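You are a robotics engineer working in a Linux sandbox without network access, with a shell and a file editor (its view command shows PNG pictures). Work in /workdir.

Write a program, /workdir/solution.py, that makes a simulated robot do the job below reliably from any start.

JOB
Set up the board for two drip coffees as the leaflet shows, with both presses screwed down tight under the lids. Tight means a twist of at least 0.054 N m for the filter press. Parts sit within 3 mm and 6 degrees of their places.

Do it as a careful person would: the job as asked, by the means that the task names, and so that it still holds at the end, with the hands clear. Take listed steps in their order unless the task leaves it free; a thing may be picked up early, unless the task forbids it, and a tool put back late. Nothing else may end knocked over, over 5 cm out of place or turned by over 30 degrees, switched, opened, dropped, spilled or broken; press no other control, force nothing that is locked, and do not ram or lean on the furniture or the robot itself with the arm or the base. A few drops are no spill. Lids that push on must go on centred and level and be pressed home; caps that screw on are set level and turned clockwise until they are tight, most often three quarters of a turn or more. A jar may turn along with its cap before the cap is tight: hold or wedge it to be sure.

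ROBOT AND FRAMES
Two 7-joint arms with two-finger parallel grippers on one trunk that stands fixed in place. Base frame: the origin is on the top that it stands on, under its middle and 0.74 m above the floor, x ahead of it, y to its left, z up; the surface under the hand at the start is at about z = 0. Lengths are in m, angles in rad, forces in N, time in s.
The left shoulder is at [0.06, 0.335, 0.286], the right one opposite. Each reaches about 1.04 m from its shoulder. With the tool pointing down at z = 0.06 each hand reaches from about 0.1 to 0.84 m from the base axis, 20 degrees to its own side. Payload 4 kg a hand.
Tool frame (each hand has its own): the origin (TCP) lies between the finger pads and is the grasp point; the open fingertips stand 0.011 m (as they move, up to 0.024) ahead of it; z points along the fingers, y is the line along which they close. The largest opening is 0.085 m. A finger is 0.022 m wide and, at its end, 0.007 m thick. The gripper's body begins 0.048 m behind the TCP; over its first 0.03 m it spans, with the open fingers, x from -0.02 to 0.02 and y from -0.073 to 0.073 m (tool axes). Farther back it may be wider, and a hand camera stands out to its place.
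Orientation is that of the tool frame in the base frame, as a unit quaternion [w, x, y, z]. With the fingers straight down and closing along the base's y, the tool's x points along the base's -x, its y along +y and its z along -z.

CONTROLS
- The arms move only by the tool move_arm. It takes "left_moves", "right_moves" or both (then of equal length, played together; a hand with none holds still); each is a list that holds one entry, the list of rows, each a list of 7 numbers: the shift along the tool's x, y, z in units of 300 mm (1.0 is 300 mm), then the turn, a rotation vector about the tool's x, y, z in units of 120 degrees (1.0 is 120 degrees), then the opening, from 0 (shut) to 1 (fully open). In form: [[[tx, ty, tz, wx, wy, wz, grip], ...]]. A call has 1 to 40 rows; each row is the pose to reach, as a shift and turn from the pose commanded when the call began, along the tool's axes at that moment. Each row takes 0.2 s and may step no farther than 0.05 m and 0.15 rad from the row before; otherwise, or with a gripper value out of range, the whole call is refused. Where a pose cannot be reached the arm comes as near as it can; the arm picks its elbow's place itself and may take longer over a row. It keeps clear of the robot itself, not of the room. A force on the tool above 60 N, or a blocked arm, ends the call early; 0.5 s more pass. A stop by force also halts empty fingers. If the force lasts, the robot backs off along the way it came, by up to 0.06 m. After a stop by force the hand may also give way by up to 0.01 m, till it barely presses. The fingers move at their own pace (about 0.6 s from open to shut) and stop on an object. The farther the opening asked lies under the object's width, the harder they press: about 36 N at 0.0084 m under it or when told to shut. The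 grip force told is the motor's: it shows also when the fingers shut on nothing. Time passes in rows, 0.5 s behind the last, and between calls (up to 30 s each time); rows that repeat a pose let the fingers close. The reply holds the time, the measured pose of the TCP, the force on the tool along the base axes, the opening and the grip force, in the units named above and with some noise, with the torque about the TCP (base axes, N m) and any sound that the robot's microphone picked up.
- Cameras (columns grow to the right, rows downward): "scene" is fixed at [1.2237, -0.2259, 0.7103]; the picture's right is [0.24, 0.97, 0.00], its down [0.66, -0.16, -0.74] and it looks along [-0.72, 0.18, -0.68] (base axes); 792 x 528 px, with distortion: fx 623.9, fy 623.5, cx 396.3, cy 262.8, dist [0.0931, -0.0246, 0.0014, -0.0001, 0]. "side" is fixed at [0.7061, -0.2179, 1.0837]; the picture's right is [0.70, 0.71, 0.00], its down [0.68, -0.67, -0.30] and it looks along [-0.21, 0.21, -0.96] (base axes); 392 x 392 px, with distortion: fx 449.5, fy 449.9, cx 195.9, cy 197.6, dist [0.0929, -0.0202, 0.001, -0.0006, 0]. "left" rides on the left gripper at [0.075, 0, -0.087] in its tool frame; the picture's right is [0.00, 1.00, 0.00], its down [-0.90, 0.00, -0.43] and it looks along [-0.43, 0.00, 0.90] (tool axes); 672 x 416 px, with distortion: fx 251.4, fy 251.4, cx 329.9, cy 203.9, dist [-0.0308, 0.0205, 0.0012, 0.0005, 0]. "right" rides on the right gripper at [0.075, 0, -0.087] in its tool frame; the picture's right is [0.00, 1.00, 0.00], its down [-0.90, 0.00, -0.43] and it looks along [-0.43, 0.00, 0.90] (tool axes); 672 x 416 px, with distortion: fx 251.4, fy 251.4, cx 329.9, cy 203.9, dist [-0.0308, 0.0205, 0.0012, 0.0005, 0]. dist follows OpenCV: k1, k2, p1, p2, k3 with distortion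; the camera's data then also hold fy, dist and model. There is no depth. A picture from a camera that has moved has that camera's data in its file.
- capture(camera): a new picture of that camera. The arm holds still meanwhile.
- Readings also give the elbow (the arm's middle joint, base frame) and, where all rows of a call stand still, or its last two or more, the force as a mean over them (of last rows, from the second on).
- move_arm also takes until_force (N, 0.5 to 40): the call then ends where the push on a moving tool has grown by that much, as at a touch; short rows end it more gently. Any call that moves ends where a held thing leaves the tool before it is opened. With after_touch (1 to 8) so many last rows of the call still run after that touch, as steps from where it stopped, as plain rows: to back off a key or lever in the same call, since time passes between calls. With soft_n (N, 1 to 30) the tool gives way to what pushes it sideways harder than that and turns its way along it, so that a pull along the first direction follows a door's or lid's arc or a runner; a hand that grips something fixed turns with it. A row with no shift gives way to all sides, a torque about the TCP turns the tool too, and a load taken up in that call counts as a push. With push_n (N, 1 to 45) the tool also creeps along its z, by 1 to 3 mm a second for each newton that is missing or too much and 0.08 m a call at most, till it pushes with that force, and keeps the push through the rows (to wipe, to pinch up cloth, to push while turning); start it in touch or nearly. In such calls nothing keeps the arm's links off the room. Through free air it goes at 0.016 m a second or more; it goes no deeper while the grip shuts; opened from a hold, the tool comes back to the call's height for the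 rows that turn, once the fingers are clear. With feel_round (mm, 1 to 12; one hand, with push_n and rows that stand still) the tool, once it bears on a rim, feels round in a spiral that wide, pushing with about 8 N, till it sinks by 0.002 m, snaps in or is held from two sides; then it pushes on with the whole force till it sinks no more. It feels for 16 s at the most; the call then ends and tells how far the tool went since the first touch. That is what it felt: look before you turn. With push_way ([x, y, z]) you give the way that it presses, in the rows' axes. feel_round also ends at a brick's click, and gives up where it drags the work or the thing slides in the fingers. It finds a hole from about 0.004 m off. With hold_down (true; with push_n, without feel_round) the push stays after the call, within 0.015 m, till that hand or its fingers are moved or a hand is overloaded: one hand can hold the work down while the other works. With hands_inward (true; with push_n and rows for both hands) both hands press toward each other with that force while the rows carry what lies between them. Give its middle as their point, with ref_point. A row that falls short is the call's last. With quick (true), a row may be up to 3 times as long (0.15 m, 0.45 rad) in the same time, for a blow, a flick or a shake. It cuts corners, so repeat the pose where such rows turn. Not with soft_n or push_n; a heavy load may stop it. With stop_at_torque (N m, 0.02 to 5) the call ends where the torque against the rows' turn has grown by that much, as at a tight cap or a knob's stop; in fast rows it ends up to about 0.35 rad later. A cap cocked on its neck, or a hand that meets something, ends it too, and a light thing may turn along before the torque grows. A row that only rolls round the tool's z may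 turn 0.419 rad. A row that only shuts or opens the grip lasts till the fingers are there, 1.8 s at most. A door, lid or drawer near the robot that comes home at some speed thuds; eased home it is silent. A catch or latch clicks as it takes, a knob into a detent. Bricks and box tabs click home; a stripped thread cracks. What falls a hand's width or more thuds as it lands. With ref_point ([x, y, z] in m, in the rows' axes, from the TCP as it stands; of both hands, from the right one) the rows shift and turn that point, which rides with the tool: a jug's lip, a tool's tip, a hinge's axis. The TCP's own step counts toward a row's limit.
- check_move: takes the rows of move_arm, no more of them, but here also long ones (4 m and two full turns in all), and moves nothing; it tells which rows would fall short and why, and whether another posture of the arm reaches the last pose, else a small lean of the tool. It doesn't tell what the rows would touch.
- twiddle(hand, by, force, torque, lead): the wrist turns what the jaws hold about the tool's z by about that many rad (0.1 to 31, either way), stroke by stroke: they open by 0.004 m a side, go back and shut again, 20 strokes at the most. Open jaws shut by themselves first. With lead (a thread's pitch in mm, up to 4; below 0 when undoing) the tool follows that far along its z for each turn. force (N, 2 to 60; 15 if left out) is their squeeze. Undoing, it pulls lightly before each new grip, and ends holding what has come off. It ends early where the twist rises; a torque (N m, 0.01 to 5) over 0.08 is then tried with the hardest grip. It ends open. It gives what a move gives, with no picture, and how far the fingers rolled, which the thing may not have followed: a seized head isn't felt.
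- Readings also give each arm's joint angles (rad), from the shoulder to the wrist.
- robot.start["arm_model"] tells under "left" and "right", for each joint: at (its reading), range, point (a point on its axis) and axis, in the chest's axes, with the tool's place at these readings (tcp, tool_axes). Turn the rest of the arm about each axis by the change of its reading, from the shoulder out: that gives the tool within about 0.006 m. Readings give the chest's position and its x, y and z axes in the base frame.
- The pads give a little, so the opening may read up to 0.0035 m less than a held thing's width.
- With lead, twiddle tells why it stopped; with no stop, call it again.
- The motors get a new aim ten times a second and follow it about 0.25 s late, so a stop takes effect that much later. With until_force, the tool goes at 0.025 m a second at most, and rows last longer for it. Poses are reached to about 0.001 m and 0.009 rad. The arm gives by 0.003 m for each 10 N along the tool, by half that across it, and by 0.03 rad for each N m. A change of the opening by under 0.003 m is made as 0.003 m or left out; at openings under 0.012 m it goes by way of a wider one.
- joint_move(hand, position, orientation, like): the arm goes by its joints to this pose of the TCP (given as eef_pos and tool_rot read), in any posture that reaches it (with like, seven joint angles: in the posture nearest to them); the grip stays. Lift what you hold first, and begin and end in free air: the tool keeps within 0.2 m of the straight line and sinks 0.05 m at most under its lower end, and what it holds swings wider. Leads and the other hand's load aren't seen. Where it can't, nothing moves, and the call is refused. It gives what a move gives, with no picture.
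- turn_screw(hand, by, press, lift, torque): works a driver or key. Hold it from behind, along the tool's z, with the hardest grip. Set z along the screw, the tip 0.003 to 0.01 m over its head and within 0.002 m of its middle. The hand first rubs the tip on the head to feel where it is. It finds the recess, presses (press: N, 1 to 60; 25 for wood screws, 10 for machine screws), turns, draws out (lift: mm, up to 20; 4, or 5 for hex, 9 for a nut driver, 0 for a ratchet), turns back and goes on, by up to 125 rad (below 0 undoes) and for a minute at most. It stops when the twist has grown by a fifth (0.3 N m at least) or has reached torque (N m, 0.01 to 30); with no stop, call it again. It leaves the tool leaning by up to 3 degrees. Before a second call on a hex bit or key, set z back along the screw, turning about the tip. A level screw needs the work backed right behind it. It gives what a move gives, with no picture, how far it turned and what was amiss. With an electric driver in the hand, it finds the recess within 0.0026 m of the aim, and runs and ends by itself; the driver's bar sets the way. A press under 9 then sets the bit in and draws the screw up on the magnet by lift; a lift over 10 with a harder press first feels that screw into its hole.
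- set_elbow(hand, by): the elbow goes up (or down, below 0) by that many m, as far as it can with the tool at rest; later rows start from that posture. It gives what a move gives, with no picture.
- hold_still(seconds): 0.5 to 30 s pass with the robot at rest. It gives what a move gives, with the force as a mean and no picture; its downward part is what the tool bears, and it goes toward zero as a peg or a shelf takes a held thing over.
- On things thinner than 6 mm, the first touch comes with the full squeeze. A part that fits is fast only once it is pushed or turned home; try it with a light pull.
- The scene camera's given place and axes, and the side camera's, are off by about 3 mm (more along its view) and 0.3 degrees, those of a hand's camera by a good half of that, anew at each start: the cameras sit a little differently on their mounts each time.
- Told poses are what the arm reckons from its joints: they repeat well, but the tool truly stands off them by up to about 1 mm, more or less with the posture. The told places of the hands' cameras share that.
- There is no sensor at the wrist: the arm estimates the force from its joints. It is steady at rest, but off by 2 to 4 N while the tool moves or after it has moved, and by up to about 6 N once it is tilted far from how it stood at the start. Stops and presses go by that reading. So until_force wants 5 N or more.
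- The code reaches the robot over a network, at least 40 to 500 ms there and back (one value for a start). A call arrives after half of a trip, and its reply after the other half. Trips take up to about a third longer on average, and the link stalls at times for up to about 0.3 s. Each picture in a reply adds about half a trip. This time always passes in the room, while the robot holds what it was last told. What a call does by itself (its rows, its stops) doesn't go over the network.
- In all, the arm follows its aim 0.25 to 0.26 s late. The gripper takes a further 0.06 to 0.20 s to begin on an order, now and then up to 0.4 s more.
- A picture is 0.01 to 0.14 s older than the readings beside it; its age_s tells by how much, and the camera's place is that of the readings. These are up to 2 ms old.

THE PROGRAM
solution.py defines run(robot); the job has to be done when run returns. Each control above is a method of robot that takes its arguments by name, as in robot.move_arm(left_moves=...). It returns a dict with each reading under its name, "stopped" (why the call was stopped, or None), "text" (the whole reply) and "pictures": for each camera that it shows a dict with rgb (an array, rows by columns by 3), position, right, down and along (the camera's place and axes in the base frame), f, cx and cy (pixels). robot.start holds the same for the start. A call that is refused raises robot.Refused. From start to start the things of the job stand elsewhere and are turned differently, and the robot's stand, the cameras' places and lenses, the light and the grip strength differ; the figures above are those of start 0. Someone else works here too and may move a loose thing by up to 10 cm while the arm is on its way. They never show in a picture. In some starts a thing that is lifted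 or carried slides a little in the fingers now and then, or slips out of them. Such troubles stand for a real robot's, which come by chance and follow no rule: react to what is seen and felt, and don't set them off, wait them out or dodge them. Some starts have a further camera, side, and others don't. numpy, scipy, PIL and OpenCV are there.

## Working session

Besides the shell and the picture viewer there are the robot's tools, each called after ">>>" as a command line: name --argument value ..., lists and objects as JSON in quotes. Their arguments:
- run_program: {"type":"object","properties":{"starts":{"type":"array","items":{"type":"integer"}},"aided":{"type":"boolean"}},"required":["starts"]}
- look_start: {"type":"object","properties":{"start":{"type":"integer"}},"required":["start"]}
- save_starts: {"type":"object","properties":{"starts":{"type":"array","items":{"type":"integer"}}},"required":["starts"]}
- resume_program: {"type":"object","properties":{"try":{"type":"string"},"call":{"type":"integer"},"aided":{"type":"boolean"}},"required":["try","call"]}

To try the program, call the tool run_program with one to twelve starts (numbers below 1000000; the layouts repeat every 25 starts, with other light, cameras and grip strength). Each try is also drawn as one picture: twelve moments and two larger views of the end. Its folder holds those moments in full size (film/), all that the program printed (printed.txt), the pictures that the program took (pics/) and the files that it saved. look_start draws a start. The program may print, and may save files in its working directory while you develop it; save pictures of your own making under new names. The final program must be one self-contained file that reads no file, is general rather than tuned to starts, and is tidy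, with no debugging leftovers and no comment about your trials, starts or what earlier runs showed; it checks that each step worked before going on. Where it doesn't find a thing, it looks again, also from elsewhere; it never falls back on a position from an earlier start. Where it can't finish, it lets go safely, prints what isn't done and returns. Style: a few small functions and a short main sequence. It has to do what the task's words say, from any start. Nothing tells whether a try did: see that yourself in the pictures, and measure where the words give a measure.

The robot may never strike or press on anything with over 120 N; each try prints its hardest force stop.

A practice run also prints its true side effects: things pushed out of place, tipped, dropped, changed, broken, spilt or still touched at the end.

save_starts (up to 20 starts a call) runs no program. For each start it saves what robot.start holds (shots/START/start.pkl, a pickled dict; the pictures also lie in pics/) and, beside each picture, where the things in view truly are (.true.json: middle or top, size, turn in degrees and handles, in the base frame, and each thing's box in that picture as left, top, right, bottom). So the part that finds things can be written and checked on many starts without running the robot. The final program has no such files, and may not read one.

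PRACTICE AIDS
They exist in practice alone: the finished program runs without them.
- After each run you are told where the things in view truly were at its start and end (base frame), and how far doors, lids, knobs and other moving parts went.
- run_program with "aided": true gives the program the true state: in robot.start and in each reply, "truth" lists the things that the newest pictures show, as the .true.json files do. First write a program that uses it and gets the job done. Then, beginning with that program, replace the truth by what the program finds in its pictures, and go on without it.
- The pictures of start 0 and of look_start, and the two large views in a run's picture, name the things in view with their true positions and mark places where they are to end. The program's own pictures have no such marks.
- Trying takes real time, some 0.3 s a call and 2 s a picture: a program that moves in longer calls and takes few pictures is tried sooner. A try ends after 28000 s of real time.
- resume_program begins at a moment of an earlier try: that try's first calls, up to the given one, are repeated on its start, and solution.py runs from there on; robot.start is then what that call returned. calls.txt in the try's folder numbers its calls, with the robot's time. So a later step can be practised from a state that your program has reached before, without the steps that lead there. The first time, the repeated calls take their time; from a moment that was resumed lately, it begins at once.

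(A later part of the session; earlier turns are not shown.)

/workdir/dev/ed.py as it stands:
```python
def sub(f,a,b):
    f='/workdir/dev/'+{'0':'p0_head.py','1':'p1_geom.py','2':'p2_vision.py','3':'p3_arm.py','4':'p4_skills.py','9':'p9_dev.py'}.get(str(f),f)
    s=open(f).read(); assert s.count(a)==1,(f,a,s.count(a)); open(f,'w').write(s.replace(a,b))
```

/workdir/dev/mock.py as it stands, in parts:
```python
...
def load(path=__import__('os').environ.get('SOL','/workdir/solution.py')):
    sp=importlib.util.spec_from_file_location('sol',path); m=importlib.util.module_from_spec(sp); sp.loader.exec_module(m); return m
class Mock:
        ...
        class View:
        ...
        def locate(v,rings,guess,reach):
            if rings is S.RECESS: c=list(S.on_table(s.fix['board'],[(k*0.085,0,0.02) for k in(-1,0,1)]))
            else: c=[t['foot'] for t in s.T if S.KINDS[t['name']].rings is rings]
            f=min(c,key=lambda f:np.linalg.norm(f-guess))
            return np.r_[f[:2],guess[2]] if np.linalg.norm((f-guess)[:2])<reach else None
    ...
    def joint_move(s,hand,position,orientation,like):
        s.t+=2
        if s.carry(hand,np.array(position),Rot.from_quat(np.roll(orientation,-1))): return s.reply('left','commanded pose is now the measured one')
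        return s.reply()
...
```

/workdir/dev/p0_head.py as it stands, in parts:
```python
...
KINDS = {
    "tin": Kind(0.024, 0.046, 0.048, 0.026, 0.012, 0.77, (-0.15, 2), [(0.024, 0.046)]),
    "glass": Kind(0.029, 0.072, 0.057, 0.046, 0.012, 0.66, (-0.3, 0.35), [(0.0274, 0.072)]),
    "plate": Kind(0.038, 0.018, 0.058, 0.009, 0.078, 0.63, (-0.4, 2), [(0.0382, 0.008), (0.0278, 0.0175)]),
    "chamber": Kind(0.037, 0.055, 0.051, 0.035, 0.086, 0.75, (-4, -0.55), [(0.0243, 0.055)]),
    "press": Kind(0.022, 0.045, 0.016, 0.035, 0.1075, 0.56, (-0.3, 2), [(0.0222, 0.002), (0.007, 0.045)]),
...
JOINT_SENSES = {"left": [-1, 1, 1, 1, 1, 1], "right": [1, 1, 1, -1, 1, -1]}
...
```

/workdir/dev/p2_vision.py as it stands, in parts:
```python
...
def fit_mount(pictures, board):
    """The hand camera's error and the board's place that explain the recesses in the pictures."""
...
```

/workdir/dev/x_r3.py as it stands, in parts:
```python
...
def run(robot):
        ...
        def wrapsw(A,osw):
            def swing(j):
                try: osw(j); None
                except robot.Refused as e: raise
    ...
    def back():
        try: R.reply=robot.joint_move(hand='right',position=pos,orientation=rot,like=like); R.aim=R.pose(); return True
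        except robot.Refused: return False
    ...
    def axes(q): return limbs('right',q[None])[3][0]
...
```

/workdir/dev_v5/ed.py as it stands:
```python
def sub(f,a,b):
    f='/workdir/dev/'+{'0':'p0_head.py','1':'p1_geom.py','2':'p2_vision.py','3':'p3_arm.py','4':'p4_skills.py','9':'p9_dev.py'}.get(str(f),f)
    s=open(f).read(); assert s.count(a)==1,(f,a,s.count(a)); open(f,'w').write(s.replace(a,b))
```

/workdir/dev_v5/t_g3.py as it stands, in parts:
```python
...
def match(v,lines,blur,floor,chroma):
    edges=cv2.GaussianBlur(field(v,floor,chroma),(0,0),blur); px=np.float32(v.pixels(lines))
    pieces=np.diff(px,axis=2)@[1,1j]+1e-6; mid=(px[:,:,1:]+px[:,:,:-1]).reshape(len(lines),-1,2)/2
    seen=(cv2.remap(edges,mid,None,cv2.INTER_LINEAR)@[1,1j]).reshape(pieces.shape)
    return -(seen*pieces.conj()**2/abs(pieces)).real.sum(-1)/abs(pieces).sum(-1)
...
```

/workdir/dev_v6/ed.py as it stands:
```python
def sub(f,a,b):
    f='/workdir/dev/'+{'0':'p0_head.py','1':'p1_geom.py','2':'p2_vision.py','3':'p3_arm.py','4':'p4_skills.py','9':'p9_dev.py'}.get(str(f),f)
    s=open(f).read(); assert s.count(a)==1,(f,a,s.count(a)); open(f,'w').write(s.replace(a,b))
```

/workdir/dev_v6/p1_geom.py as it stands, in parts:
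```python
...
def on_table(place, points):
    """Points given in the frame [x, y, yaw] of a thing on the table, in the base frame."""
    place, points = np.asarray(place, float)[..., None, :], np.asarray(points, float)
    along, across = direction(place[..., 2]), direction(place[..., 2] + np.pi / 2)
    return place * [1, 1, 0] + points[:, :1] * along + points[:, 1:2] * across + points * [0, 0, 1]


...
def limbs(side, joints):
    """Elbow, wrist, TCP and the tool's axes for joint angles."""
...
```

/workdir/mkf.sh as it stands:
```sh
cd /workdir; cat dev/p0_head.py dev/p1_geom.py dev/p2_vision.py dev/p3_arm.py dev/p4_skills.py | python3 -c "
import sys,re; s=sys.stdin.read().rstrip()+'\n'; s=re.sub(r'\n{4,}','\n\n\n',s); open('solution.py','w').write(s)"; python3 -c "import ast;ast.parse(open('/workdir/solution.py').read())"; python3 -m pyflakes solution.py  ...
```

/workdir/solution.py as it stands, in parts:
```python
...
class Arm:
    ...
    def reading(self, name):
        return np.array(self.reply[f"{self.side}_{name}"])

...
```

```bash
cd /workdir; for r in 026_start12 028_start27 028_start32 028_start43 031_start68; do echo == $r; grep -n -B2 -A1 REFUSED runs/$r/full.txt | cut -c1-170 | awk '{k=$0; sub(/^[0-9]+[-:]/,"",k); if(k!=p) print; else c++; p=k}' | head -14; done
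cat > /tmp/jm.py <<'EOF'
import pickle,glob,sys,numpy as np
sys.path.insert(0,'/workdir'); import final_v1 as S
from scipy.spatial.transform import Rotation as Rot, Slerp
np.set_printoptions(precision=2,suppress=True,linewidth=200)
def met(side,q0,q1):
    q=np.linspace(q0,q1,21); _,_,tcp,ax=S.limbs(side,q); g=ax[:,2]
    ang=lambda a,b:np.degrees(np.arccos(np.clip((a*b).sum(-1),-1,1)))
    R=Rot.from_matrix(ax); sl=Slerp([0,1],R[[0,-1]])(np.linspace(0,1,21))
    d=tcp[-1]-tcp[0]; t=np.clip((tcp-tcp[0])@d/max(d@d,1e-9),0,1); dev=np.linalg.norm(tcp-tcp[0]-t[:,None]*d,axis=1).max()
    tot=np.degrees((R[0].inv()*R[-1]).magnitude())
    return np.array([ang(g[0],g[-1]),ang(g,g[0]).max()-ang(g[0],g[-1]),np.minimum(ang(g,g[0]),ang(g,g[-1])).max(),np.degrees((sl.inv()*R).magnitude().max()),tot,dev*100,np.linalg.norm(d)*100,(tcp[-1,2]-tcp[0,2])*100,np.abs(q1-q0).max()])
q0=np.array([0.38,0.384,1.976,-1.031,-0.035,-0.019]); tg=np.array([0.086,0.384,1.325,-1.648,-0.456,1.091])
print('dg over mid slerp tot dev len dz dq')
print('REF',met('right',q0,tg)); print('REF',met('right',q0,np.array([0,0,1.04,0,0.53,0])))
print('ok ',met('right',q0,(q0+tg)/2)); print('ok ',met('right',q0,q0+[0,0,0,0,0,1.1])); print('ok ',met('right',q0,q0+[0,0,-0.6,0,0,0]))
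a=np.array([[1.315,0.336,1.9,0.033,0.917,1.149],[0.661,0.166,1.472,0.017,0.724,0.578],[0,0,1.042,0,0.531,0],[0.1,0.3,1.7,-0.7,0.5,0],q0])
for u,v in zip(a,a[1:]): print('ok ',met('right',u,v))
M=[]
for f in sorted(glob.glob('/workdir/runs/0[23]*/log.pkl')):
    L=pickle.load(open(f,'rb')); last={}
    for e in L:
        r=e['reply']
        if e['name']=='joint_move':
            h=e['kw']['hand']
            if h in last and r[h+'_gripper_force']>10 and r[h+'_gripper_width']>0.005 and not r['stopped']:
                cv=lambda j:np.delete(j,2)*S.JOINT_SENSES[h]
                M.append(met(h,cv(last[h]),cv(np.array(e['kw']['like']))))
        for h in('left','right'):
            if h+'_joint angles' in r: last[h]=np.array(r[h+'_joint angles'])
M=np.array(M); print(len(M)); print('max',M.max(0)); print('99',np.percentile(M,99,axis=0)); print(M[np.argsort(-M[:,0])[:8]])
EOF
python3 /tmp/jm.py
```

```text
== 026_start12
1-marks 16 0.38 [-0.1 -0.7 -1.6  0.9  4.4 -1.7]
2-survey 8 li1.1 pr0.9 pr0.8 gl0.8 ti0.8 ch0.7 gl0.7 li0.6 pl0.6 ch0.5 pl0.4
3:REFUSED it found no way there; nothing moved
4-seat [-0.2  0.3  0. ]
== 028_start27
95-375 593.1 ['follow:697', 'travel:719', 'set_aside:960'] ['hardest press of base, trunk or arm so far: 44 N', 'stops so far: 2']
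96-376 596.3 ['follow:697', 'travel:719', 'set_aside:960'] ['hardest press of base, trunk or arm so far: 44 N', 'stops so far: 2']
97:REFUSED it found no way there; nothing moved
98-377 600.6 ['follow:697', 'travel:719', 'set_aside:960'] ['hardest press of base, trunk or arm so far: 44 N', 'stops so far: 2']
== 028_start32
5-a glass is not where it was
6-toppled glass right [0.21 0.12 0.04 3.03 0.95]
7:REFUSED it found no way there; nothing moved
8-toppled lid left [ 0.82  0.15  0.04 -0.19  0.95]
== 028_start43
19-survey 8 pl0.9 li0.8 ti0.8 pl0.8 gl0.6 ch0.6 ch0.5 pr0.3 li0.2
20-survey 16 pl1.6 ti1.6 pl1.6 ch1.5 pr1.3 li1.2 ch1.1 gl1.0 li0.6
21:REFUSED it found no way there; nothing moved
26-survey 24 ti2.5 pr2.5 ch2.2 pl2.2 pl2.0 li1.9 ch1.8 gl1.4 li0.9
== 031_start68
1-marks 16 0.36 [ 1.5  2.3 -0.7 -1.   1.8  1. ]
2-survey 8 pl0.9 pl0.8 ti0.8 pr0.7 li0.6 gl0.6 gl0.5 ch0.5 ch0.4 li0.4 pr0.3
3:REFUSED it found no way there; nothing moved
7-seat [0. 0. 0.]
dg over mid slerp tot dev len dz dq
REF [43.96  0.   21.8   5.6  44.55  3.85 38.92 34.67  1.11]
REF [68.    0.   33.12 13.35 82.45 10.99 67.05 62.87  1.03]
ok  [26.47  0.   12.81  1.46 27.24  1.12 21.82 17.93  0.56]
ok  [44.04  0.   22.47  0.   63.03  0.    0.    0.    1.1 ]
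ok  [34.38  0.   17.19  0.   34.38  2.79 36.86 32.69  0.6 ]
ok  [46.03  0.   23.06  6.95 46.23  6.34 47.45 27.99  0.65]
ok  [54.48  0.   26.69  6.5  59.15  6.82 56.02 40.49  0.66]
ok  [ 65.65   0.    32.68   5.17  65.76   5.5   52.6  -52.37   0.7 ]
ok  [  2.52   0.9    1.43   2.12  46.53   2.74  29.18 -10.35   0.54]
1330
max [ 89.96   7.09  50.55  18.54 176.48  14.47  75.5   68.53   3.27]
99 [ 56.32   1.05  28.04   8.85 119.13   6.09  47.38  29.52   2.03]
[[ 89.96   0.    44.98   0.08  89.97  10.29  59.4   56.62   0.76]
 [ 89.79   0.    44.9    0.05  89.8   10.25  59.31  56.54   0.76]
 [ 89.56   0.    50.55  18.54 143.81  14.47  75.5   68.53   1.68]
 [ 78.98   0.    40.07  11.81  79.66  11.36  73.57  31.78   0.79]
 [ 67.37   0.    34.52   9.51  78.03   1.62  19.63   3.33   1.38]
 [ 66.12   0.    31.95   7.    66.12   4.36  46.18  37.85   0.93]
 [ 64.47   0.    32.19   6.65  69.69   1.4   22.46   0.73   1.42]
 [ 64.12   0.    34.72   9.38  84.94   0.33   7.98   4.92   1.59]]
```

```bash
cd /workdir; python3 - <<'EOF'
s=open('dev/x_r3.py').read()
s=s[:s.index("    T=[q0+")]
s+='''
    def tr(q,label):
        try: R.swing(q); ok=True
        except robot.Refused: ok=False
        print(label,'OK' if ok else 'REFUSED',R.reading('joint angles')); return ok
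    for f in (0.65,0.8,0.9,1.0):
        if tr(q0+(tg-q0)*f,f): print(' back',back())
    tr((q0+tg)/2,'half'); tr(tg,'second half'); print(' back',back(),R.reading('joint angles'))
    rest=np.array([0,0,1.04,0,0.53,0])
    tr((q0+rest)/2,'half rest'); tr(rest,'second half'); print(' back',back(),R.reading('joint angles'))
    for i in range(6):
        q=tg.copy(); q[i]=q0[i]
        if tr(q,f'without {i}'): print(' back',back())
    _, _, (tcp,), (ax,) = limbs('right', tg[None])
    try: R.reply=robot.joint_move(hand='right',position=tcp.tolist(),orientation=np.roll(Rotation.from_matrix(ax).as_quat(),1).tolist()); print('no like OK',R.reading('joint angles'))
    except robot.Refused: print('no like REFUSED')
'''
open('dev/x_r4.py','w').write(s)
EOF
cat final_v1.py dev/x_r4.py > solution.py
```

```text
(no output)
```

>>> resume_program --try "runs/040_start105" --call 1018

```text
start 105: the program ran to its end; ended at 1979 s after 60 calls; force stops 0; side effects: ph glass0 is still touched; picture: runs/044_start105/film.png
truly, at the start (base frame, m): coffee serving board middle [0.503, -0.044, 0.01], turned -1.0 degrees; coffee glass middle [0.3, -0.197, 0.036], turned -158.0 degrees; drip plate middle [0.106, 0.137, 0.009], turned -143.0 degrees; filter chamber middle [0.291, -0.01, 0.028], turned -162.0 degrees; filter lid middle [0.442, 0.11, 0.017], turned -10.0 degrees; coffee glass middle [0.738, 0.104, 0.036], turned -157.0 degrees; drip plate middle [0.753, -0.209, 0.009], turned 87.0 degrees; filter chamber middle [0.983, -0.137, 0.028], turned -148.0 degrees; filter lid middle [0.887, 0.092, 0.017], turned -66.0 degrees; condensed milk tin middle [0.393, -0.21, 0.023], turned 10.0 degrees; filter press middle [0.141, -0.2, 0.023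], turned -59.0 degrees; filter press middle [0.611, 0.093, 0.023], turned -30.0 degrees; drip coffee leaflet middle [0.441, 0.318, 0.133], turned 2.0 degrees
truly, at the end (base frame, m): coffee serving board middle [0.503, -0.044, 0.01], turned -1.0 degrees; coffee glass middle [0.8, -0.123, 0.583], turned -65.0 degrees; drip plate middle [0.078, 0.143, 0.009], turned -144.0 degrees; filter chamber middle [0.291, -0.01, 0.028], turned -162.0 degrees; filter lid middle [0.442, 0.11, 0.017], turned -10.0 degrees; coffee glass middle [0.417, -0.043, 0.048], turned -173.0 degrees; drip plate middle [0.753, -0.209, 0.009], turned 87.0 degrees; filter chamber middle [0.983, -0.137, 0.028], turned -148.0 degrees; filter lid middle [0.887, 0.092, 0.017], turned -66.0 degrees; condensed milk tin middle [0.502, -0.043, 0.035], turned 22.0 degrees; filter press middle [0.141, -0.2, 0.023], turned -59.0 degrees; filter press middle [0.611, 0.093, 0.023], turned -30.0 degrees
Part(name='glass', foot=array([0.146, 0.042, 0.   ]), yaw=np.float64(0.1303993877991494), fallen=True, slot=None, turned=0.0, strained=0.0)
pick True
q0 [ 0.379  0.384  1.972 -1.    -0.028 -0.056] load -0.028746599444612442 0.0
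0.65 OK [ 0.183  0.382 -0.005  1.553  1.41  -0.304 -0.681]
 back True
0.8 REFUSED [ 0.389  0.382  0.014  1.972  1.131 -0.028 -0.077]
0.9 REFUSED [ 0.389  0.382  0.014  1.972  1.131 -0.028 -0.077]
1.0 REFUSED [ 0.389  0.382  0.014  1.972  1.131 -0.028 -0.077]
half OK [ 0.213  0.386 -0.024  1.649  1.29  -0.237 -0.475]
second half OK [ 0.087  0.382  0.007  1.326  1.639 -0.459 -1.084]
 back False [ 0.087  0.382  0.007  1.326  1.639 -0.459 -1.084]
half rest REFUSED [ 0.087  0.382  0.007  1.326  1.639 -0.459 -1.084]
second half REFUSED [ 0.087  0.382  0.007  1.326  1.639 -0.459 -1.084]
 back False [ 0.087  0.382  0.007  1.326  1.639 -0.459 -1.084]
without 0 OK [ 0.375  0.382 -0.002  1.326  1.649 -0.454 -1.091]
 back False
without 1 OK [ 0.099  0.384  0.023  1.319  1.658 -0.468 -1.107]
 back False
without 2 OK [ 0.086  0.384  0.005  1.972  1.642 -0.459 -1.086]
 back False
without 3 OK [ 0.079  0.386 -0.005  1.321  1.009 -0.461 -1.098]
 back False
without 4 REFUSED [ 0.079  0.386 -0.005  1.321  1.009 -0.461 -1.098]
without 5 OK [ 0.106  0.384  0.038  1.325  1.63  -0.473  0.061]
 back False
no like OK [ 0.15   0.384  0.101  1.326  1.606 -0.49  -1.079]
```

```bash
cd /workdir/dev; cat > /tmp/t3.py <<'EOF'
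import sys
sys.path.insert(0,'/workdir/dev')
from ed import sub
sub(3,'''    def swing(self, joints):
        """Go to a posture by the joints, which keeps the elbow up."""
''','''    def swing(self, joints, halvings=3):
        """Go to a posture by the joints, which keeps the elbow up; in halves if that is refused."""
''')
sub(3,'''        self.reply = self.robot.joint_move(hand=self.side, position=tcp.tolist(),
                                           orientation=orientation.tolist(), like=like.tolist())
''','''        try:
            self.reply = self.robot.joint_move(hand=self.side, position=tcp.tolist(),
                                               orientation=orientation.tolist(), like=like.tolist())
        except self.robot.Refused:
            if not halvings:
                raise
            self.swing((self.joints() + joints) / 2, halvings - 1)
            self.swing(joints, halvings - 1)
''')
sub(3,'''    def azimuth(self, point):''','''    def joints(self):
        return np.delete(self.reading("joint angles"), 2) * JOINT_SENSES[self.side]

    def azimuth(self, point):''')
sub(3,'''self.reading("joint angles")[4] * JOINT_SENSES[self.side][3]''','''self.joints()[3]''')
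EOF
python3 /tmp/t3.py; cd ..; sh mkf.sh; python3 - <<'EOF'
s=open('dev/x_r3.py').read()
s=s[:s.index("    T=[q0+")]
s=s.replace("def swing(j):","def swing(j,h=3):").replace("try: osw(j); None","try: DEPTH.append(h); osw(j,h)").replace("_r0=run","_r0=run; DEPTH=[]")
s+='''
    rng=np.random.default_rng(1)
    T=[tg,np.array([0,0,1.04,0,0.53,0]),q0]
    while len(T)<40:
        q=np.array([0.2,0.25,1.6,0,0,0])+rng.uniform(-1,1,6)*[0.4,0.25,0.45,1.6,0.7,1.6]
        if limbs('right',np.linspace(T[-1],q,10))[2][:,2].min()>0.24 and 0.7<np.linalg.norm((q-T[-1])[:5])<1.3: T.append(q)
    for q in T:
        DEPTH.clear(); a=R.joints()
        try: R.swing(q); ok=True
        except robot.Refused: ok=False
        except Trouble: print('slipped'); break
        print('OK' if ok else 'FAIL',DEPTH,a.round(2),q.round(2),axes(a)[2].round(2),axes(q)[2].round(2))
'''
open('dev/x_r5.py','w').write(s)
EOF
cat dev/x_r5.py >> solution.py
```

```text
(no output)
```

>>> resume_program --try "runs/040_start105" --call 1018

```text
start 105: the simulator could not run this start; take another
```

```bash
cd /workdir; ls -dt runs/* | head -4; ls runs/045* 2>/dev/null; tail -20 runs/045*/printed.txt 2>/dev/null; grep -n "halvings" solution.py; tail -45 solution.py; free -m; df -h . | tail -1
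```

```text
runs/045_start105
runs/044_start105
runs/043_start105
runs/042_start105
pics
printed.txt
solution.py
Part(name='glass', foot=array([0.146, 0.042, 0.   ]), yaw=np.float64(0.14580600000000002), fallen=True, slot=None, turned=0.0, strained=0.0)
pick True
q0 [ 0.363  0.384  1.97  -0.97  -0.019 -0.086] load -0.028746599444612442 0.0
641:    def swing(self, joints, halvings=3):
650:            if not halvings:
652:            self.swing((self.joints() + joints) / 2, halvings - 1)
653:            self.swing(joints, halvings - 1)
        main.rest()

_r0=run; DEPTH=[]
def run(robot):
    np.set_printoptions(precision=3,suppress=True,linewidth=200)
    r=robot.start
    table=Table(np.array([0.441,0.318,np.radians(2)]),np.array([0.503,-0.044,np.radians(-1)]),[np.zeros(3),np.array([1.0,0,0]),np.array([0.1,0,0]),*SHOULDERS.values()])
    for n,x,y in [('plate',0.078,0.143),('chamber',0.291,-0.01),('lid',0.442,0.11),('plate',0.753,-0.209),('chamber',0.983,-0.137),('lid',0.887,0.092),('press',0.141,-0.2),('press',0.611,0.093)]: table.parts.append(Part(n,np.array([x,y,0])))
    table.parts+=[Part('tin',np.array([0.502,-0.043,0.012]),slot=0),Part('glass',np.array([0.417,-0.043,0.012]),slot=-1)]
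    L,R=Arm(robot,'left',table),Arm(robot,'right',table); L.other,R.other=R,L
    L.resting=True; L.rest_pose=L.pose(); R.opening=0
    for A in (L,R):
        def wrapsw(A,osw):
            def swing(j,h=3):
                try: DEPTH.append(h); osw(j,h)
                except robot.Refused as e: raise
            return swing
        A.swing=wrapsw(A,A.swing)
    R.rest()
    examine(R,np.array([0.149,0.042,0])); g=table.loose('glass')[0]; print(g)
    print('pick',pick(R,g,TILTS))
    R.rest()
    for like,pos,rot in [([0.405,0.382,0.035,1.976,1.101,-0.038,-0.052],[0.6161,-0.1007,0.2381],[0.12,0.692,0.607,0.371])]:
        try: R.swing(np.array([0.1,0.3,1.7,-0.7,0.5,0.]))
        except robot.Refused: pass
        R.reply=robot.joint_move(hand='right',position=pos,orientation=rot,like=like); R.aim=R.pose(); R.resting=False

    def back():
        try: R.reply=robot.joint_move(hand='right',position=pos,orientation=rot,like=like); R.aim=R.pose(); return True
        except robot.Refused: return False
    q0=np.delete(R.reading('joint angles'),2)*JOINT_SENSES['right']; print('q0',q0,'load',R.load_tilt,R.load.yaw)
    def axes(q): return limbs('right',q[None])[3][0]
    tg=np.array([0.086,0.384,1.325,-1.648,-0.456,1.091])

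    rng=np.random.default_rng(1)
    T=[tg,np.array([0,0,1.04,0,0.53,0]),q0]
    while len(T)<40:
        q=np.array([0.2,0.25,1.6,0,0,0])+rng.uniform(-1,1,6)*[0.4,0.25,0.45,1.6,0.7,1.6]
        if limbs('right',np.linspace(T[-1],q,10))[2][:,2].min()>0.24 and 0.7<np.linalg.norm((q-T[-1])[:5])<1.3: T.append(q)
    for q in T:
        DEPTH.clear(); a=R.joints()
        try: R.swing(q); ok=True
        except robot.Refused: ok=False
        except Trouble: print('slipped'); break
        print('OK' if ok else 'FAIL',DEPTH,a.round(2),q.round(2),axes(a)[2].round(2),axes(q)[2].round(2))
               total        used        free      shared  buff/cache   available
Mem:            3984         311        3726          13         141        3672
Swap:              0           0           0
/dev/vda        252G  6.6G   75G   9% /
```

```bash
cd /workdir; sh mkf.sh; cp solution.py final_v2.py; timeout 60 python3 - <<'EOF'
import numpy as np,sys
sys.path.insert(0,'/workdir'); import final_v2 as S
rng=np.random.default_rng(1)
q0=np.array([0.363,0.384,1.97,-0.97,-0.019,-0.086]); tg=np.array([0.086,0.384,1.325,-1.648,-0.456,1.091])
T=[tg,np.array([0,0,1.04,0,0.53,0]),np.array([0.1,0.3,1.7,-0.7,0.5,0.]),q0]
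for _ in range(20000):
    q=np.array([0.2,0.25,1.6,0,0,0])+rng.uniform(-1,1,6)*[0.4,0.25,0.45,1.6,0.7,1.6]
    if len(T)<36 and S.limbs('right',np.linspace(T[-1],q,10))[2][:,2].min()>0.22 and 0.7<np.linalg.norm((q-T[-1])[:5])<1.3: T.append(q)
print(len(T))
s=open('dev/x_r5.py').read()
a=s.index("    rng=np.random"); b=s.index("    for q in T:")
open('dev/x_r5.py','w').write(s[:a]+"    T=np.array(%s)\n"%np.round(T,3).tolist()+s[b:])
EOF
grep -n "while" dev/x_r5.py; cat final_v2.py dev/x_r5.py > solution.py; python3 -c "import ast;ast.parse(open('/workdir/solution.py').read())"
```

```text
36
```

>>> resume_program --try "runs/040_start105" --call 1018

```text
start 105: the program ran to its end; ended at 2132 s after 107 calls; force stops 0; side effects: ph glass0 is still touched; picture: runs/046_start105/film.png
truly, at the start (base frame, m): coffee serving board middle [0.503, -0.044, 0.01], turned -1.0 degrees; coffee glass middle [0.3, -0.197, 0.036], turned -158.0 degrees; drip plate middle [0.106, 0.137, 0.009], turned -143.0 degrees; filter chamber middle [0.291, -0.01, 0.028], turned -162.0 degrees; filter lid middle [0.442, 0.11, 0.017], turned -10.0 degrees; coffee glass middle [0.738, 0.104, 0.036], turned -157.0 degrees; drip plate middle [0.753, -0.209, 0.009], turned 87.0 degrees; filter chamber middle [0.983, -0.137, 0.028], turned -148.0 degrees; filter lid middle [0.887, 0.092, 0.017], turned -66.0 degrees; condensed milk tin middle [0.393, -0.21, 0.023], turned 10.0 degrees; filter press middle [0.141, -0.2, 0.023], turned -59.0 degrees; filter press middle [0.611, 0.093, 0.023], turned -30.0 degrees; drip coffee leaflet middle [0.441, 0.318, 0.133], turned 2.0 degrees
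truly, at the end (base frame, m): coffee serving board middle [0.503, -0.044, 0.01], turned -1.0 degrees; coffee glass middle [0.746, -0.294, 0.702], turned -74.0 degrees; drip plate middle [0.078, 0.143, 0.009], turned -144.0 degrees; filter chamber middle [0.291, -0.01, 0.028], turned -162.0 degrees; filter lid middle [0.442, 0.11, 0.017], turned -10.0 degrees; coffee glass middle [0.417, -0.043, 0.048], turned -173.0 degrees; drip plate middle [0.753, -0.209, 0.009], turned 87.0 degrees; filter chamber middle [0.983, -0.137, 0.028], turned -148.0 degrees; filter lid middle [0.887, 0.092, 0.017], turned -66.0 degrees; condensed milk tin middle [0.502, -0.043, 0.035], turned 22.0 degrees; filter press middle [0.141, -0.2, 0.023], turned -59.0 degrees; filter press middle [0.611, 0.093, 0.023], turned -30.0 degrees
] [-0.31 -0.93  0.18]
OK [3] [ 0.52  0.2   1.42  1.1  -0.53  0.74] [-0.05  0.2   1.36  1.09 -0.15  1.52] [-0.29 -0.94  0.19] [-0.86 -0.5   0.09]
OK [3] [-0.04  0.2   1.36  1.07 -0.15  1.55] [ 0.4   0.22  1.34  1.3  -0.68 -0.63] [-0.87 -0.49  0.09] [ 0.73 -0.66  0.18]
OK [3, 2, 2] [ 0.4   0.22  1.34  1.29 -0.67 -0.62] [-0.14  0.48  1.64  0.88  0.04  0.36] [ 0.73 -0.66  0.18] [ 0.26 -0.8  -0.54]
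OK [3] [-0.13  0.48  1.64  0.99  0.05  0.25] [-0.17  0.09  1.76  0.23 -0.48  1.45] [ 0.25 -0.8  -0.54] [-0.09 -0.98  0.19]
OK [3] [-0.21  0.09  1.76  0.23 -0.48  1.43] [-0.08  0.26  1.28  0.7  -0.31 -1.17] [-0.09 -0.98  0.18] [0.87 0.41 0.27]
OK [3, 2, 2] [-0.02  0.25  1.28  0.69 -0.3  -1.14] [ 0.56  0.4   1.75  1.1   0.61 -1.53] [0.88 0.4  0.26] [ 0.75 -0.04 -0.67]
OK [3] [ 0.53  0.4   1.76  1.09  0.6  -1.52] [ 0.03  0.05  1.82  0.48  0.15 -1.49] [ 0.74 -0.03 -0.67] [ 0.51  0.76 -0.41]
OK [3, 2, 2] [ 0.11  0.04  1.82  0.56  0.15 -1.56] [-0.03  0.21  1.57  1.23 -0.26 -1.53] [ 0.51  0.75 -0.41] [ 0.94  0.33 -0.11]
OK [3, 2, 2] [ 0.02  0.21  1.57  1.24 -0.24 -1.53] [ 0.46  0.03  1.23  1.48  0.36 -0.52] [ 0.94  0.32 -0.12] [ 0.63 -0.73  0.25]
OK [3, 2, 2] [ 0.3   0.04  1.23  1.48  0.35 -0.52] [-0.09  0.19  1.46  1.2  -0.11 -1.34] [ 0.64 -0.73  0.25] [ 0.99  0.14 -0.04]
OK [3, 2, 2] [-0.1   0.19  1.45  1.22 -0.11 -1.35] [0.3  0.31 1.18 0.98 0.4  1.33] [ 0.99  0.14 -0.04] [-0.68 -0.72 -0.14]
OK [3, 2, 2] [0.3  0.31 1.18 1.   0.41 1.31] [ 0.32  0.47  1.46  0.82 -0.61 -1.07] [-0.67 -0.73 -0.14] [0.95 0.31 0.07]
OK [3] [ 0.31  0.47  1.46  0.82 -0.6  -1.06] [ 0.02  0.28  1.65 -0.   -0.11  0.24] [0.95 0.31 0.07] [ 0.94 -0.23 -0.25]
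OK [3] [ 0.    0.27  1.66  0.   -0.11  0.23] [ 0.02  0.29  1.88 -0.74 -0.3   1.04] [ 0.94 -0.22 -0.25] [ 0.87 -0.36 -0.35]
OK [3] [-0.02  0.29  1.87 -0.71 -0.29  0.99] [-0.04  0.12  1.6   0.07 -0.03  0.13] [ 0.87 -0.34 -0.35] [ 0.97 -0.2  -0.12]
OK [3] [-0.06  0.12  1.59 -0.2  -0.03  0.4 ] [-0.03  0.39  1.4   1.32  0.02 -0.63] [ 0.97 -0.2  -0.12] [ 0.75 -0.63 -0.22]
OK [3] [-0.05  0.39  1.4   0.91  0.02 -0.23] [-0.06  0.24  1.49  0.39 -0.   -1.48] [ 0.76 -0.61 -0.22] [ 0.46  0.87 -0.16]
OK [3, 2, 2] [-0.06  0.24  1.49  0.48 -0.01 -1.56] [0.47 0.03 1.9  1.   0.59 0.53] [ 0.46  0.87 -0.16] [-0.2  -0.8  -0.57]
OK [3, 2, 2] [0.48 0.03 1.89 1.   0.61 0.52] [-0.07  0.22  1.54  0.42 -0.17  0.56] [-0.2  -0.8  -0.57] [ 0.56 -0.83 -0.04]
OK [3] [-0.08  0.22  1.54  0.42 -0.17  0.56] [-0.04  0.18  1.64 -0.23 -0.53  1.49] [ 0.56 -0.83 -0.04] [ 0.3  -0.92  0.27]
```

```bash
cd /workdir; cp final_v2.py solution.py; cut -c1-110 runs/046_start105/printed.txt | head -22; grep -c FAIL runs/046_start105/printed.txt
```

```text
Part(name='glass', foot=array([0.146, 0.042, 0.   ]), yaw=np.float64(0.1448053877991494), fallen=True, slot=No
pick True
q0 [ 0.368  0.384  1.97  -1.019 -0.017 -0.035] load -0.028746599444612442 0.0
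OK [3, 2, 2] [ 0.37  0.38  1.97 -1.02 -0.02 -0.04] [ 0.09  0.38  1.32 -1.65 -0.46  1.09] [ 0.36  0.62 -0.7 ] [
OK [3, 2, 1, 1, 2] [ 0.09  0.38  1.32 -1.65 -0.46  1.09] [0.   0.   1.04 0.   0.53 0.  ] [ 0.87  0.46 -0.16] [
OK [3] [-0.16  0.    1.03  0.01  0.53 -0.01] [ 0.1  0.3  1.7 -0.7  0.5  0. ] [ 1. -0.  0.] [ 0.41  0.59 -0.7 ]
OK [3] [ 0.08  0.3   1.7  -0.71  0.51  0.01] [ 0.36  0.38  1.97 -0.97 -0.02 -0.09] [ 0.41  0.59 -0.7 ] [ 0.36 
OK [3, 2, 2] [ 0.38  0.38  1.97 -0.96 -0.02 -0.09] [ 0.46  0.2   1.64 -1.51  0.36  0.12] [ 0.37  0.62 -0.7 ] [
OK [3, 2, 2] [ 0.48  0.2   1.64 -1.5   0.35  0.12] [-0.04  0.13  1.82 -0.7  -0.02  1.54] [ 0.08  0.96 -0.28] [
OK [3] [-0.09  0.13  1.82 -0.63 -0.02  1.46] [ 0.57  0.36  1.64 -0.71 -0.48  1.5 ] [ 0.63 -0.69 -0.36] [ 0.65 
OK [3, 2, 2] [ 0.6   0.36  1.64 -0.74 -0.49  1.54] [-0.17  0.26  1.56 -1.4   0.2   1.13] [ 0.64 -0.77 -0.05] [
OK [3] [-0.17  0.26  1.56 -1.34  0.19  1.07] [ 0.52  0.21  1.68 -1.52  0.24  1.34] [ 0.91  0.3  -0.29] [ 0.92 
OK [3] [ 0.49  0.21  1.68 -1.53  0.26  1.34] [ 0.46  0.44  1.74 -0.81  0.38 -0.92] [ 0.91  0.25 -0.32] [-0.29 
OK [3] [ 0.44  0.44  1.74 -0.82  0.39 -0.92] [ 0.46  0.03  1.89 -1.07 -0.18 -0.59] [-0.29  0.6  -0.74] [-0.04 
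OK [3, 2, 2] [ 0.34  0.03  1.89 -1.09 -0.18 -0.58] [ 0.36  0.06  1.49 -0.25  0.23 -0.14] [-0.04  0.96 -0.26] [
OK [3] [ 0.24  0.07  1.48 -0.28  0.24 -0.13] [-0.11  0.1   1.4  -0.6  -0.26  0.24] [ 0.9   0.39 -0.21] [0.89 0
OK [3] [-0.2   0.1   1.4  -0.57 -0.25  0.21] [ 0.35  0.25  1.22 -0.04 -0.4  -1.18] [0.89 0.36 0.27] [0.3  0.82
OK [3] [ 0.36  0.25  1.22 -0.05 -0.4  -1.16] [ 0.2   0.39  1.42  0.86  0.04 -1.12] [0.31 0.82 0.48] [ 0.93  0.
OK [3, 2, 2] [ 0.2   0.39  1.41  0.71  0.04 -0.98] [ 0.57  0.2   1.42  1.11 -0.53  0.75] [ 0.93  0.25 -0.26] [
OK [3] [ 0.52  0.2   1.42  1.1  -0.53  0.74] [-0.05  0.2   1.36  1.09 -0.15  1.52] [-0.29 -0.94  0.19] [-0.86 
OK [3] [-0.04  0.2   1.36  1.07 -0.15  1.55] [ 0.4   0.22  1.34  1.3  -0.68 -0.63] [-0.87 -0.49  0.09] [ 0.73 
OK [3, 2, 2] [ 0.4   0.22  1.34  1.29 -0.67 -0.62] [-0.14  0.48  1.64  0.88  0.04  0.36] [ 0.73 -0.66  0.18] [
0
```

```bash
cd /workdir; cat > /tmp/st.py <<'EOF'
import glob,re,numpy as np,collections
D=collections.defaultdict(list)
for f in sorted(glob.glob('/workdir/runs/029*/full.txt')+glob.glob('/workdir/runs/031*/full.txt')):
    for l in open(f):
        m=re.match(r'sits (\w+) (-?\d) \[\s*(\S+)\s+(\S+)\s*\]',l)
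        if m:
            o=np.hypot(float(m[3]),float(m[4])); D[m[1]].append(o)
            if o>2.0: print(f.split('/')[-2],l.strip())
for k,v in D.items(): print(k,len(v),np.percentile(v,[50,90,100]).round(1))
EOF
timeout 100 python3 /tmp/st.py; cat > /tmp/a.py <<'EOF'
import sys,json,cv2,numpy as np
sys.path.insert(0,'/workdir'); import final_v2 as S
np.set_printoptions(precision=4,suppress=True)
def pic(n,run='040_start105'):
    j=json.load(open(f'/workdir/runs/{run}/pics/{n}.json')); j={k:np.array(v) if isinstance(v,list) else v for k,v in j.items()}
    j['rgb']=cv2.imread(f'/workdir/runs/{run}/pics/{n}.png')[...,::-1]; return j
import glob
fs=sorted((f.split('/')[-1][:-4] for f in glob.glob('/workdir/runs/040_start105/pics/*.png')),key=lambda n:int(n.split('_')[0]))
print(fs[:16])
cal=[f for f in fs if 'right' in f][2:8]
mount,board=S.fit_mount([pic(n) for n in cal],np.array([0.503,-0.044,-0.017])); print(mount,board)
rec=S.on_table(board,[(0.085,0,0)])[0]; print(rec)
for n in ('436_right','447_right','451_right','455_right','821_right','824_right','829_right'):
    v=S.View(pic(n),mount)
    r=S.locate(v,S.RECESS,rec+[0,0,0.02],0.01); g=S.locate(v,S.KINDS['glass'].rings,rec+[0,0,0.012],0.02)
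    print(n,None if r is None else (r-rec)*1000,None if g is None else (g-rec)*1000)
EOF
timeout 200 python3 /tmp/a.py; awk '$1>=378 && $1<=412' runs/040_start105/calls.txt | tr '\n' ';'
```

```text
tin 24 [0.7 1.3 1.5]
glass 48 [0.6 1.2 1.4]
plate 48 [0.7 1.3 1.7]
chamber 95 [0.6 1.2 1.9]
lid 41 [0.8 1.2 2. ]
['000_scene', '000_left', '000_right', '000_side', '015_right', '016_scene', '017_side', '021_right', '025_right', '032_right', '037_right', '041_right', '045_right', '053_right', '057_right', '060_right']
[-0.0011 -0.0013  0.0019 -0.0002  0.0011  0.0008] [ 0.5024 -0.0441 -0.0179]
[ 0.5873 -0.0456  0.    ]
436_right [-0.1  0.  20. ] None
447_right [ 1.72 -2.62 20.  ] [-7.32  4.76 12.  ]
451_right [ 0.84 -1.9  20.  ] [-8.16  4.52 12.  ]
455_right [ 0.14 -1.62 20.  ] [-6.1  4.9 12. ]
821_right [-2.38  3.72 20.  ] [ 2.04 -8.58 12.  ]
824_right [-2.42  2.42 20.  ] [  2.3 -10.9  12. ]
829_right [-0.2  0.  20. ] None
378 695.2 s check_move;379 696.3 s move_arm;380 696.6 s capture;381 697.9 s move_arm;382 701.7 s move_arm;383 702.0 s capture;384 704.1 s move_arm;385 705.9 s move_arm;386 707.0 s move_arm;387 709.7 s joint_move;388 710.7 s move_arm;389 711.0 s check_move;390 711.4 s capture;391 712.9 s move_arm;392 713.2 s check_move;393 714.5 s move_arm;394 716.1 s move_arm;395 719.2 s move_arm;396 720.3 s move_arm;397 721.6 s move_arm;398 723.4 s move_arm;399 724.6 s move_arm;400 724.9 s check_move;401 725.2 s capture;402 726.7 s move_arm;403 727.0 s check_move;404 728.0 s move_arm;405 728.3 s capture;406 729.6 s move_arm;407 733.4 s move_arm;408 733.7 s capture;409 735.8 s move_arm;410 737.7 s move_arm;411 738.9 s move_arm;412 740.3 s move_arm;
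```

```bash
cd /workdir; sh mkf.sh; cmp solution.py final_v2.py; timeout 200 python3 dev/mock.py 0 5 15 21; FALL="glass" timeout 200 python3 dev/mock.py 5 7
```

```text
0 sim 1110 calls 965 9s gl:l10 pl:l-0 pl:l-0 pr:r30 li:r10 {'rroll3.8'} slips 0 done 11 [1440, 1440]
5 sim 1093 calls 949 8s gl:l10 ch:r45 pr:l0 li:l30 {'rroll3.8'} slips 0 done 11 [1440, 1440]
15 sim 1207 calls 1037 12s ti:l-0 gl:l-0 pl:l0 ch:l-0 pr:l-0 li:l-0 li:r-10 {'rroll3.8', 'rroll2.5'} slips 0 done 11 [1440, 1440]
21 sim 1219 calls 1040 11s gl:l-0 pl:r-10 pl:r10 li:l-0 li:l-0 {'rroll3.8', 'rroll2.0'} slips 0 done 11 [1440, 1440]
5 sim 1217 calls 1073 15s gl:l4 gl:r44 ch:r45 pr:l0 li:l30 {'rroll3.8'} slips 0 done 11 [1440, 1440]
     RELEASE glass 86 [ 0.518 -0.18   0.027]
     RELEASE glass 9 [ 0.488 -0.181  0.043]
7 sim 1282 calls 1126 17s ti:r10 gl:l-2 gl:l44 ch:r-0 pr:r-0 li:l10 li:l-30 {'lroll3.8'} slips 0 done 11 [1440, 1440]
     RELEASE glass 86 [ 0.546 -0.049  0.027]
     RELEASE glass 9 [ 0.516 -0.049  0.043]
```

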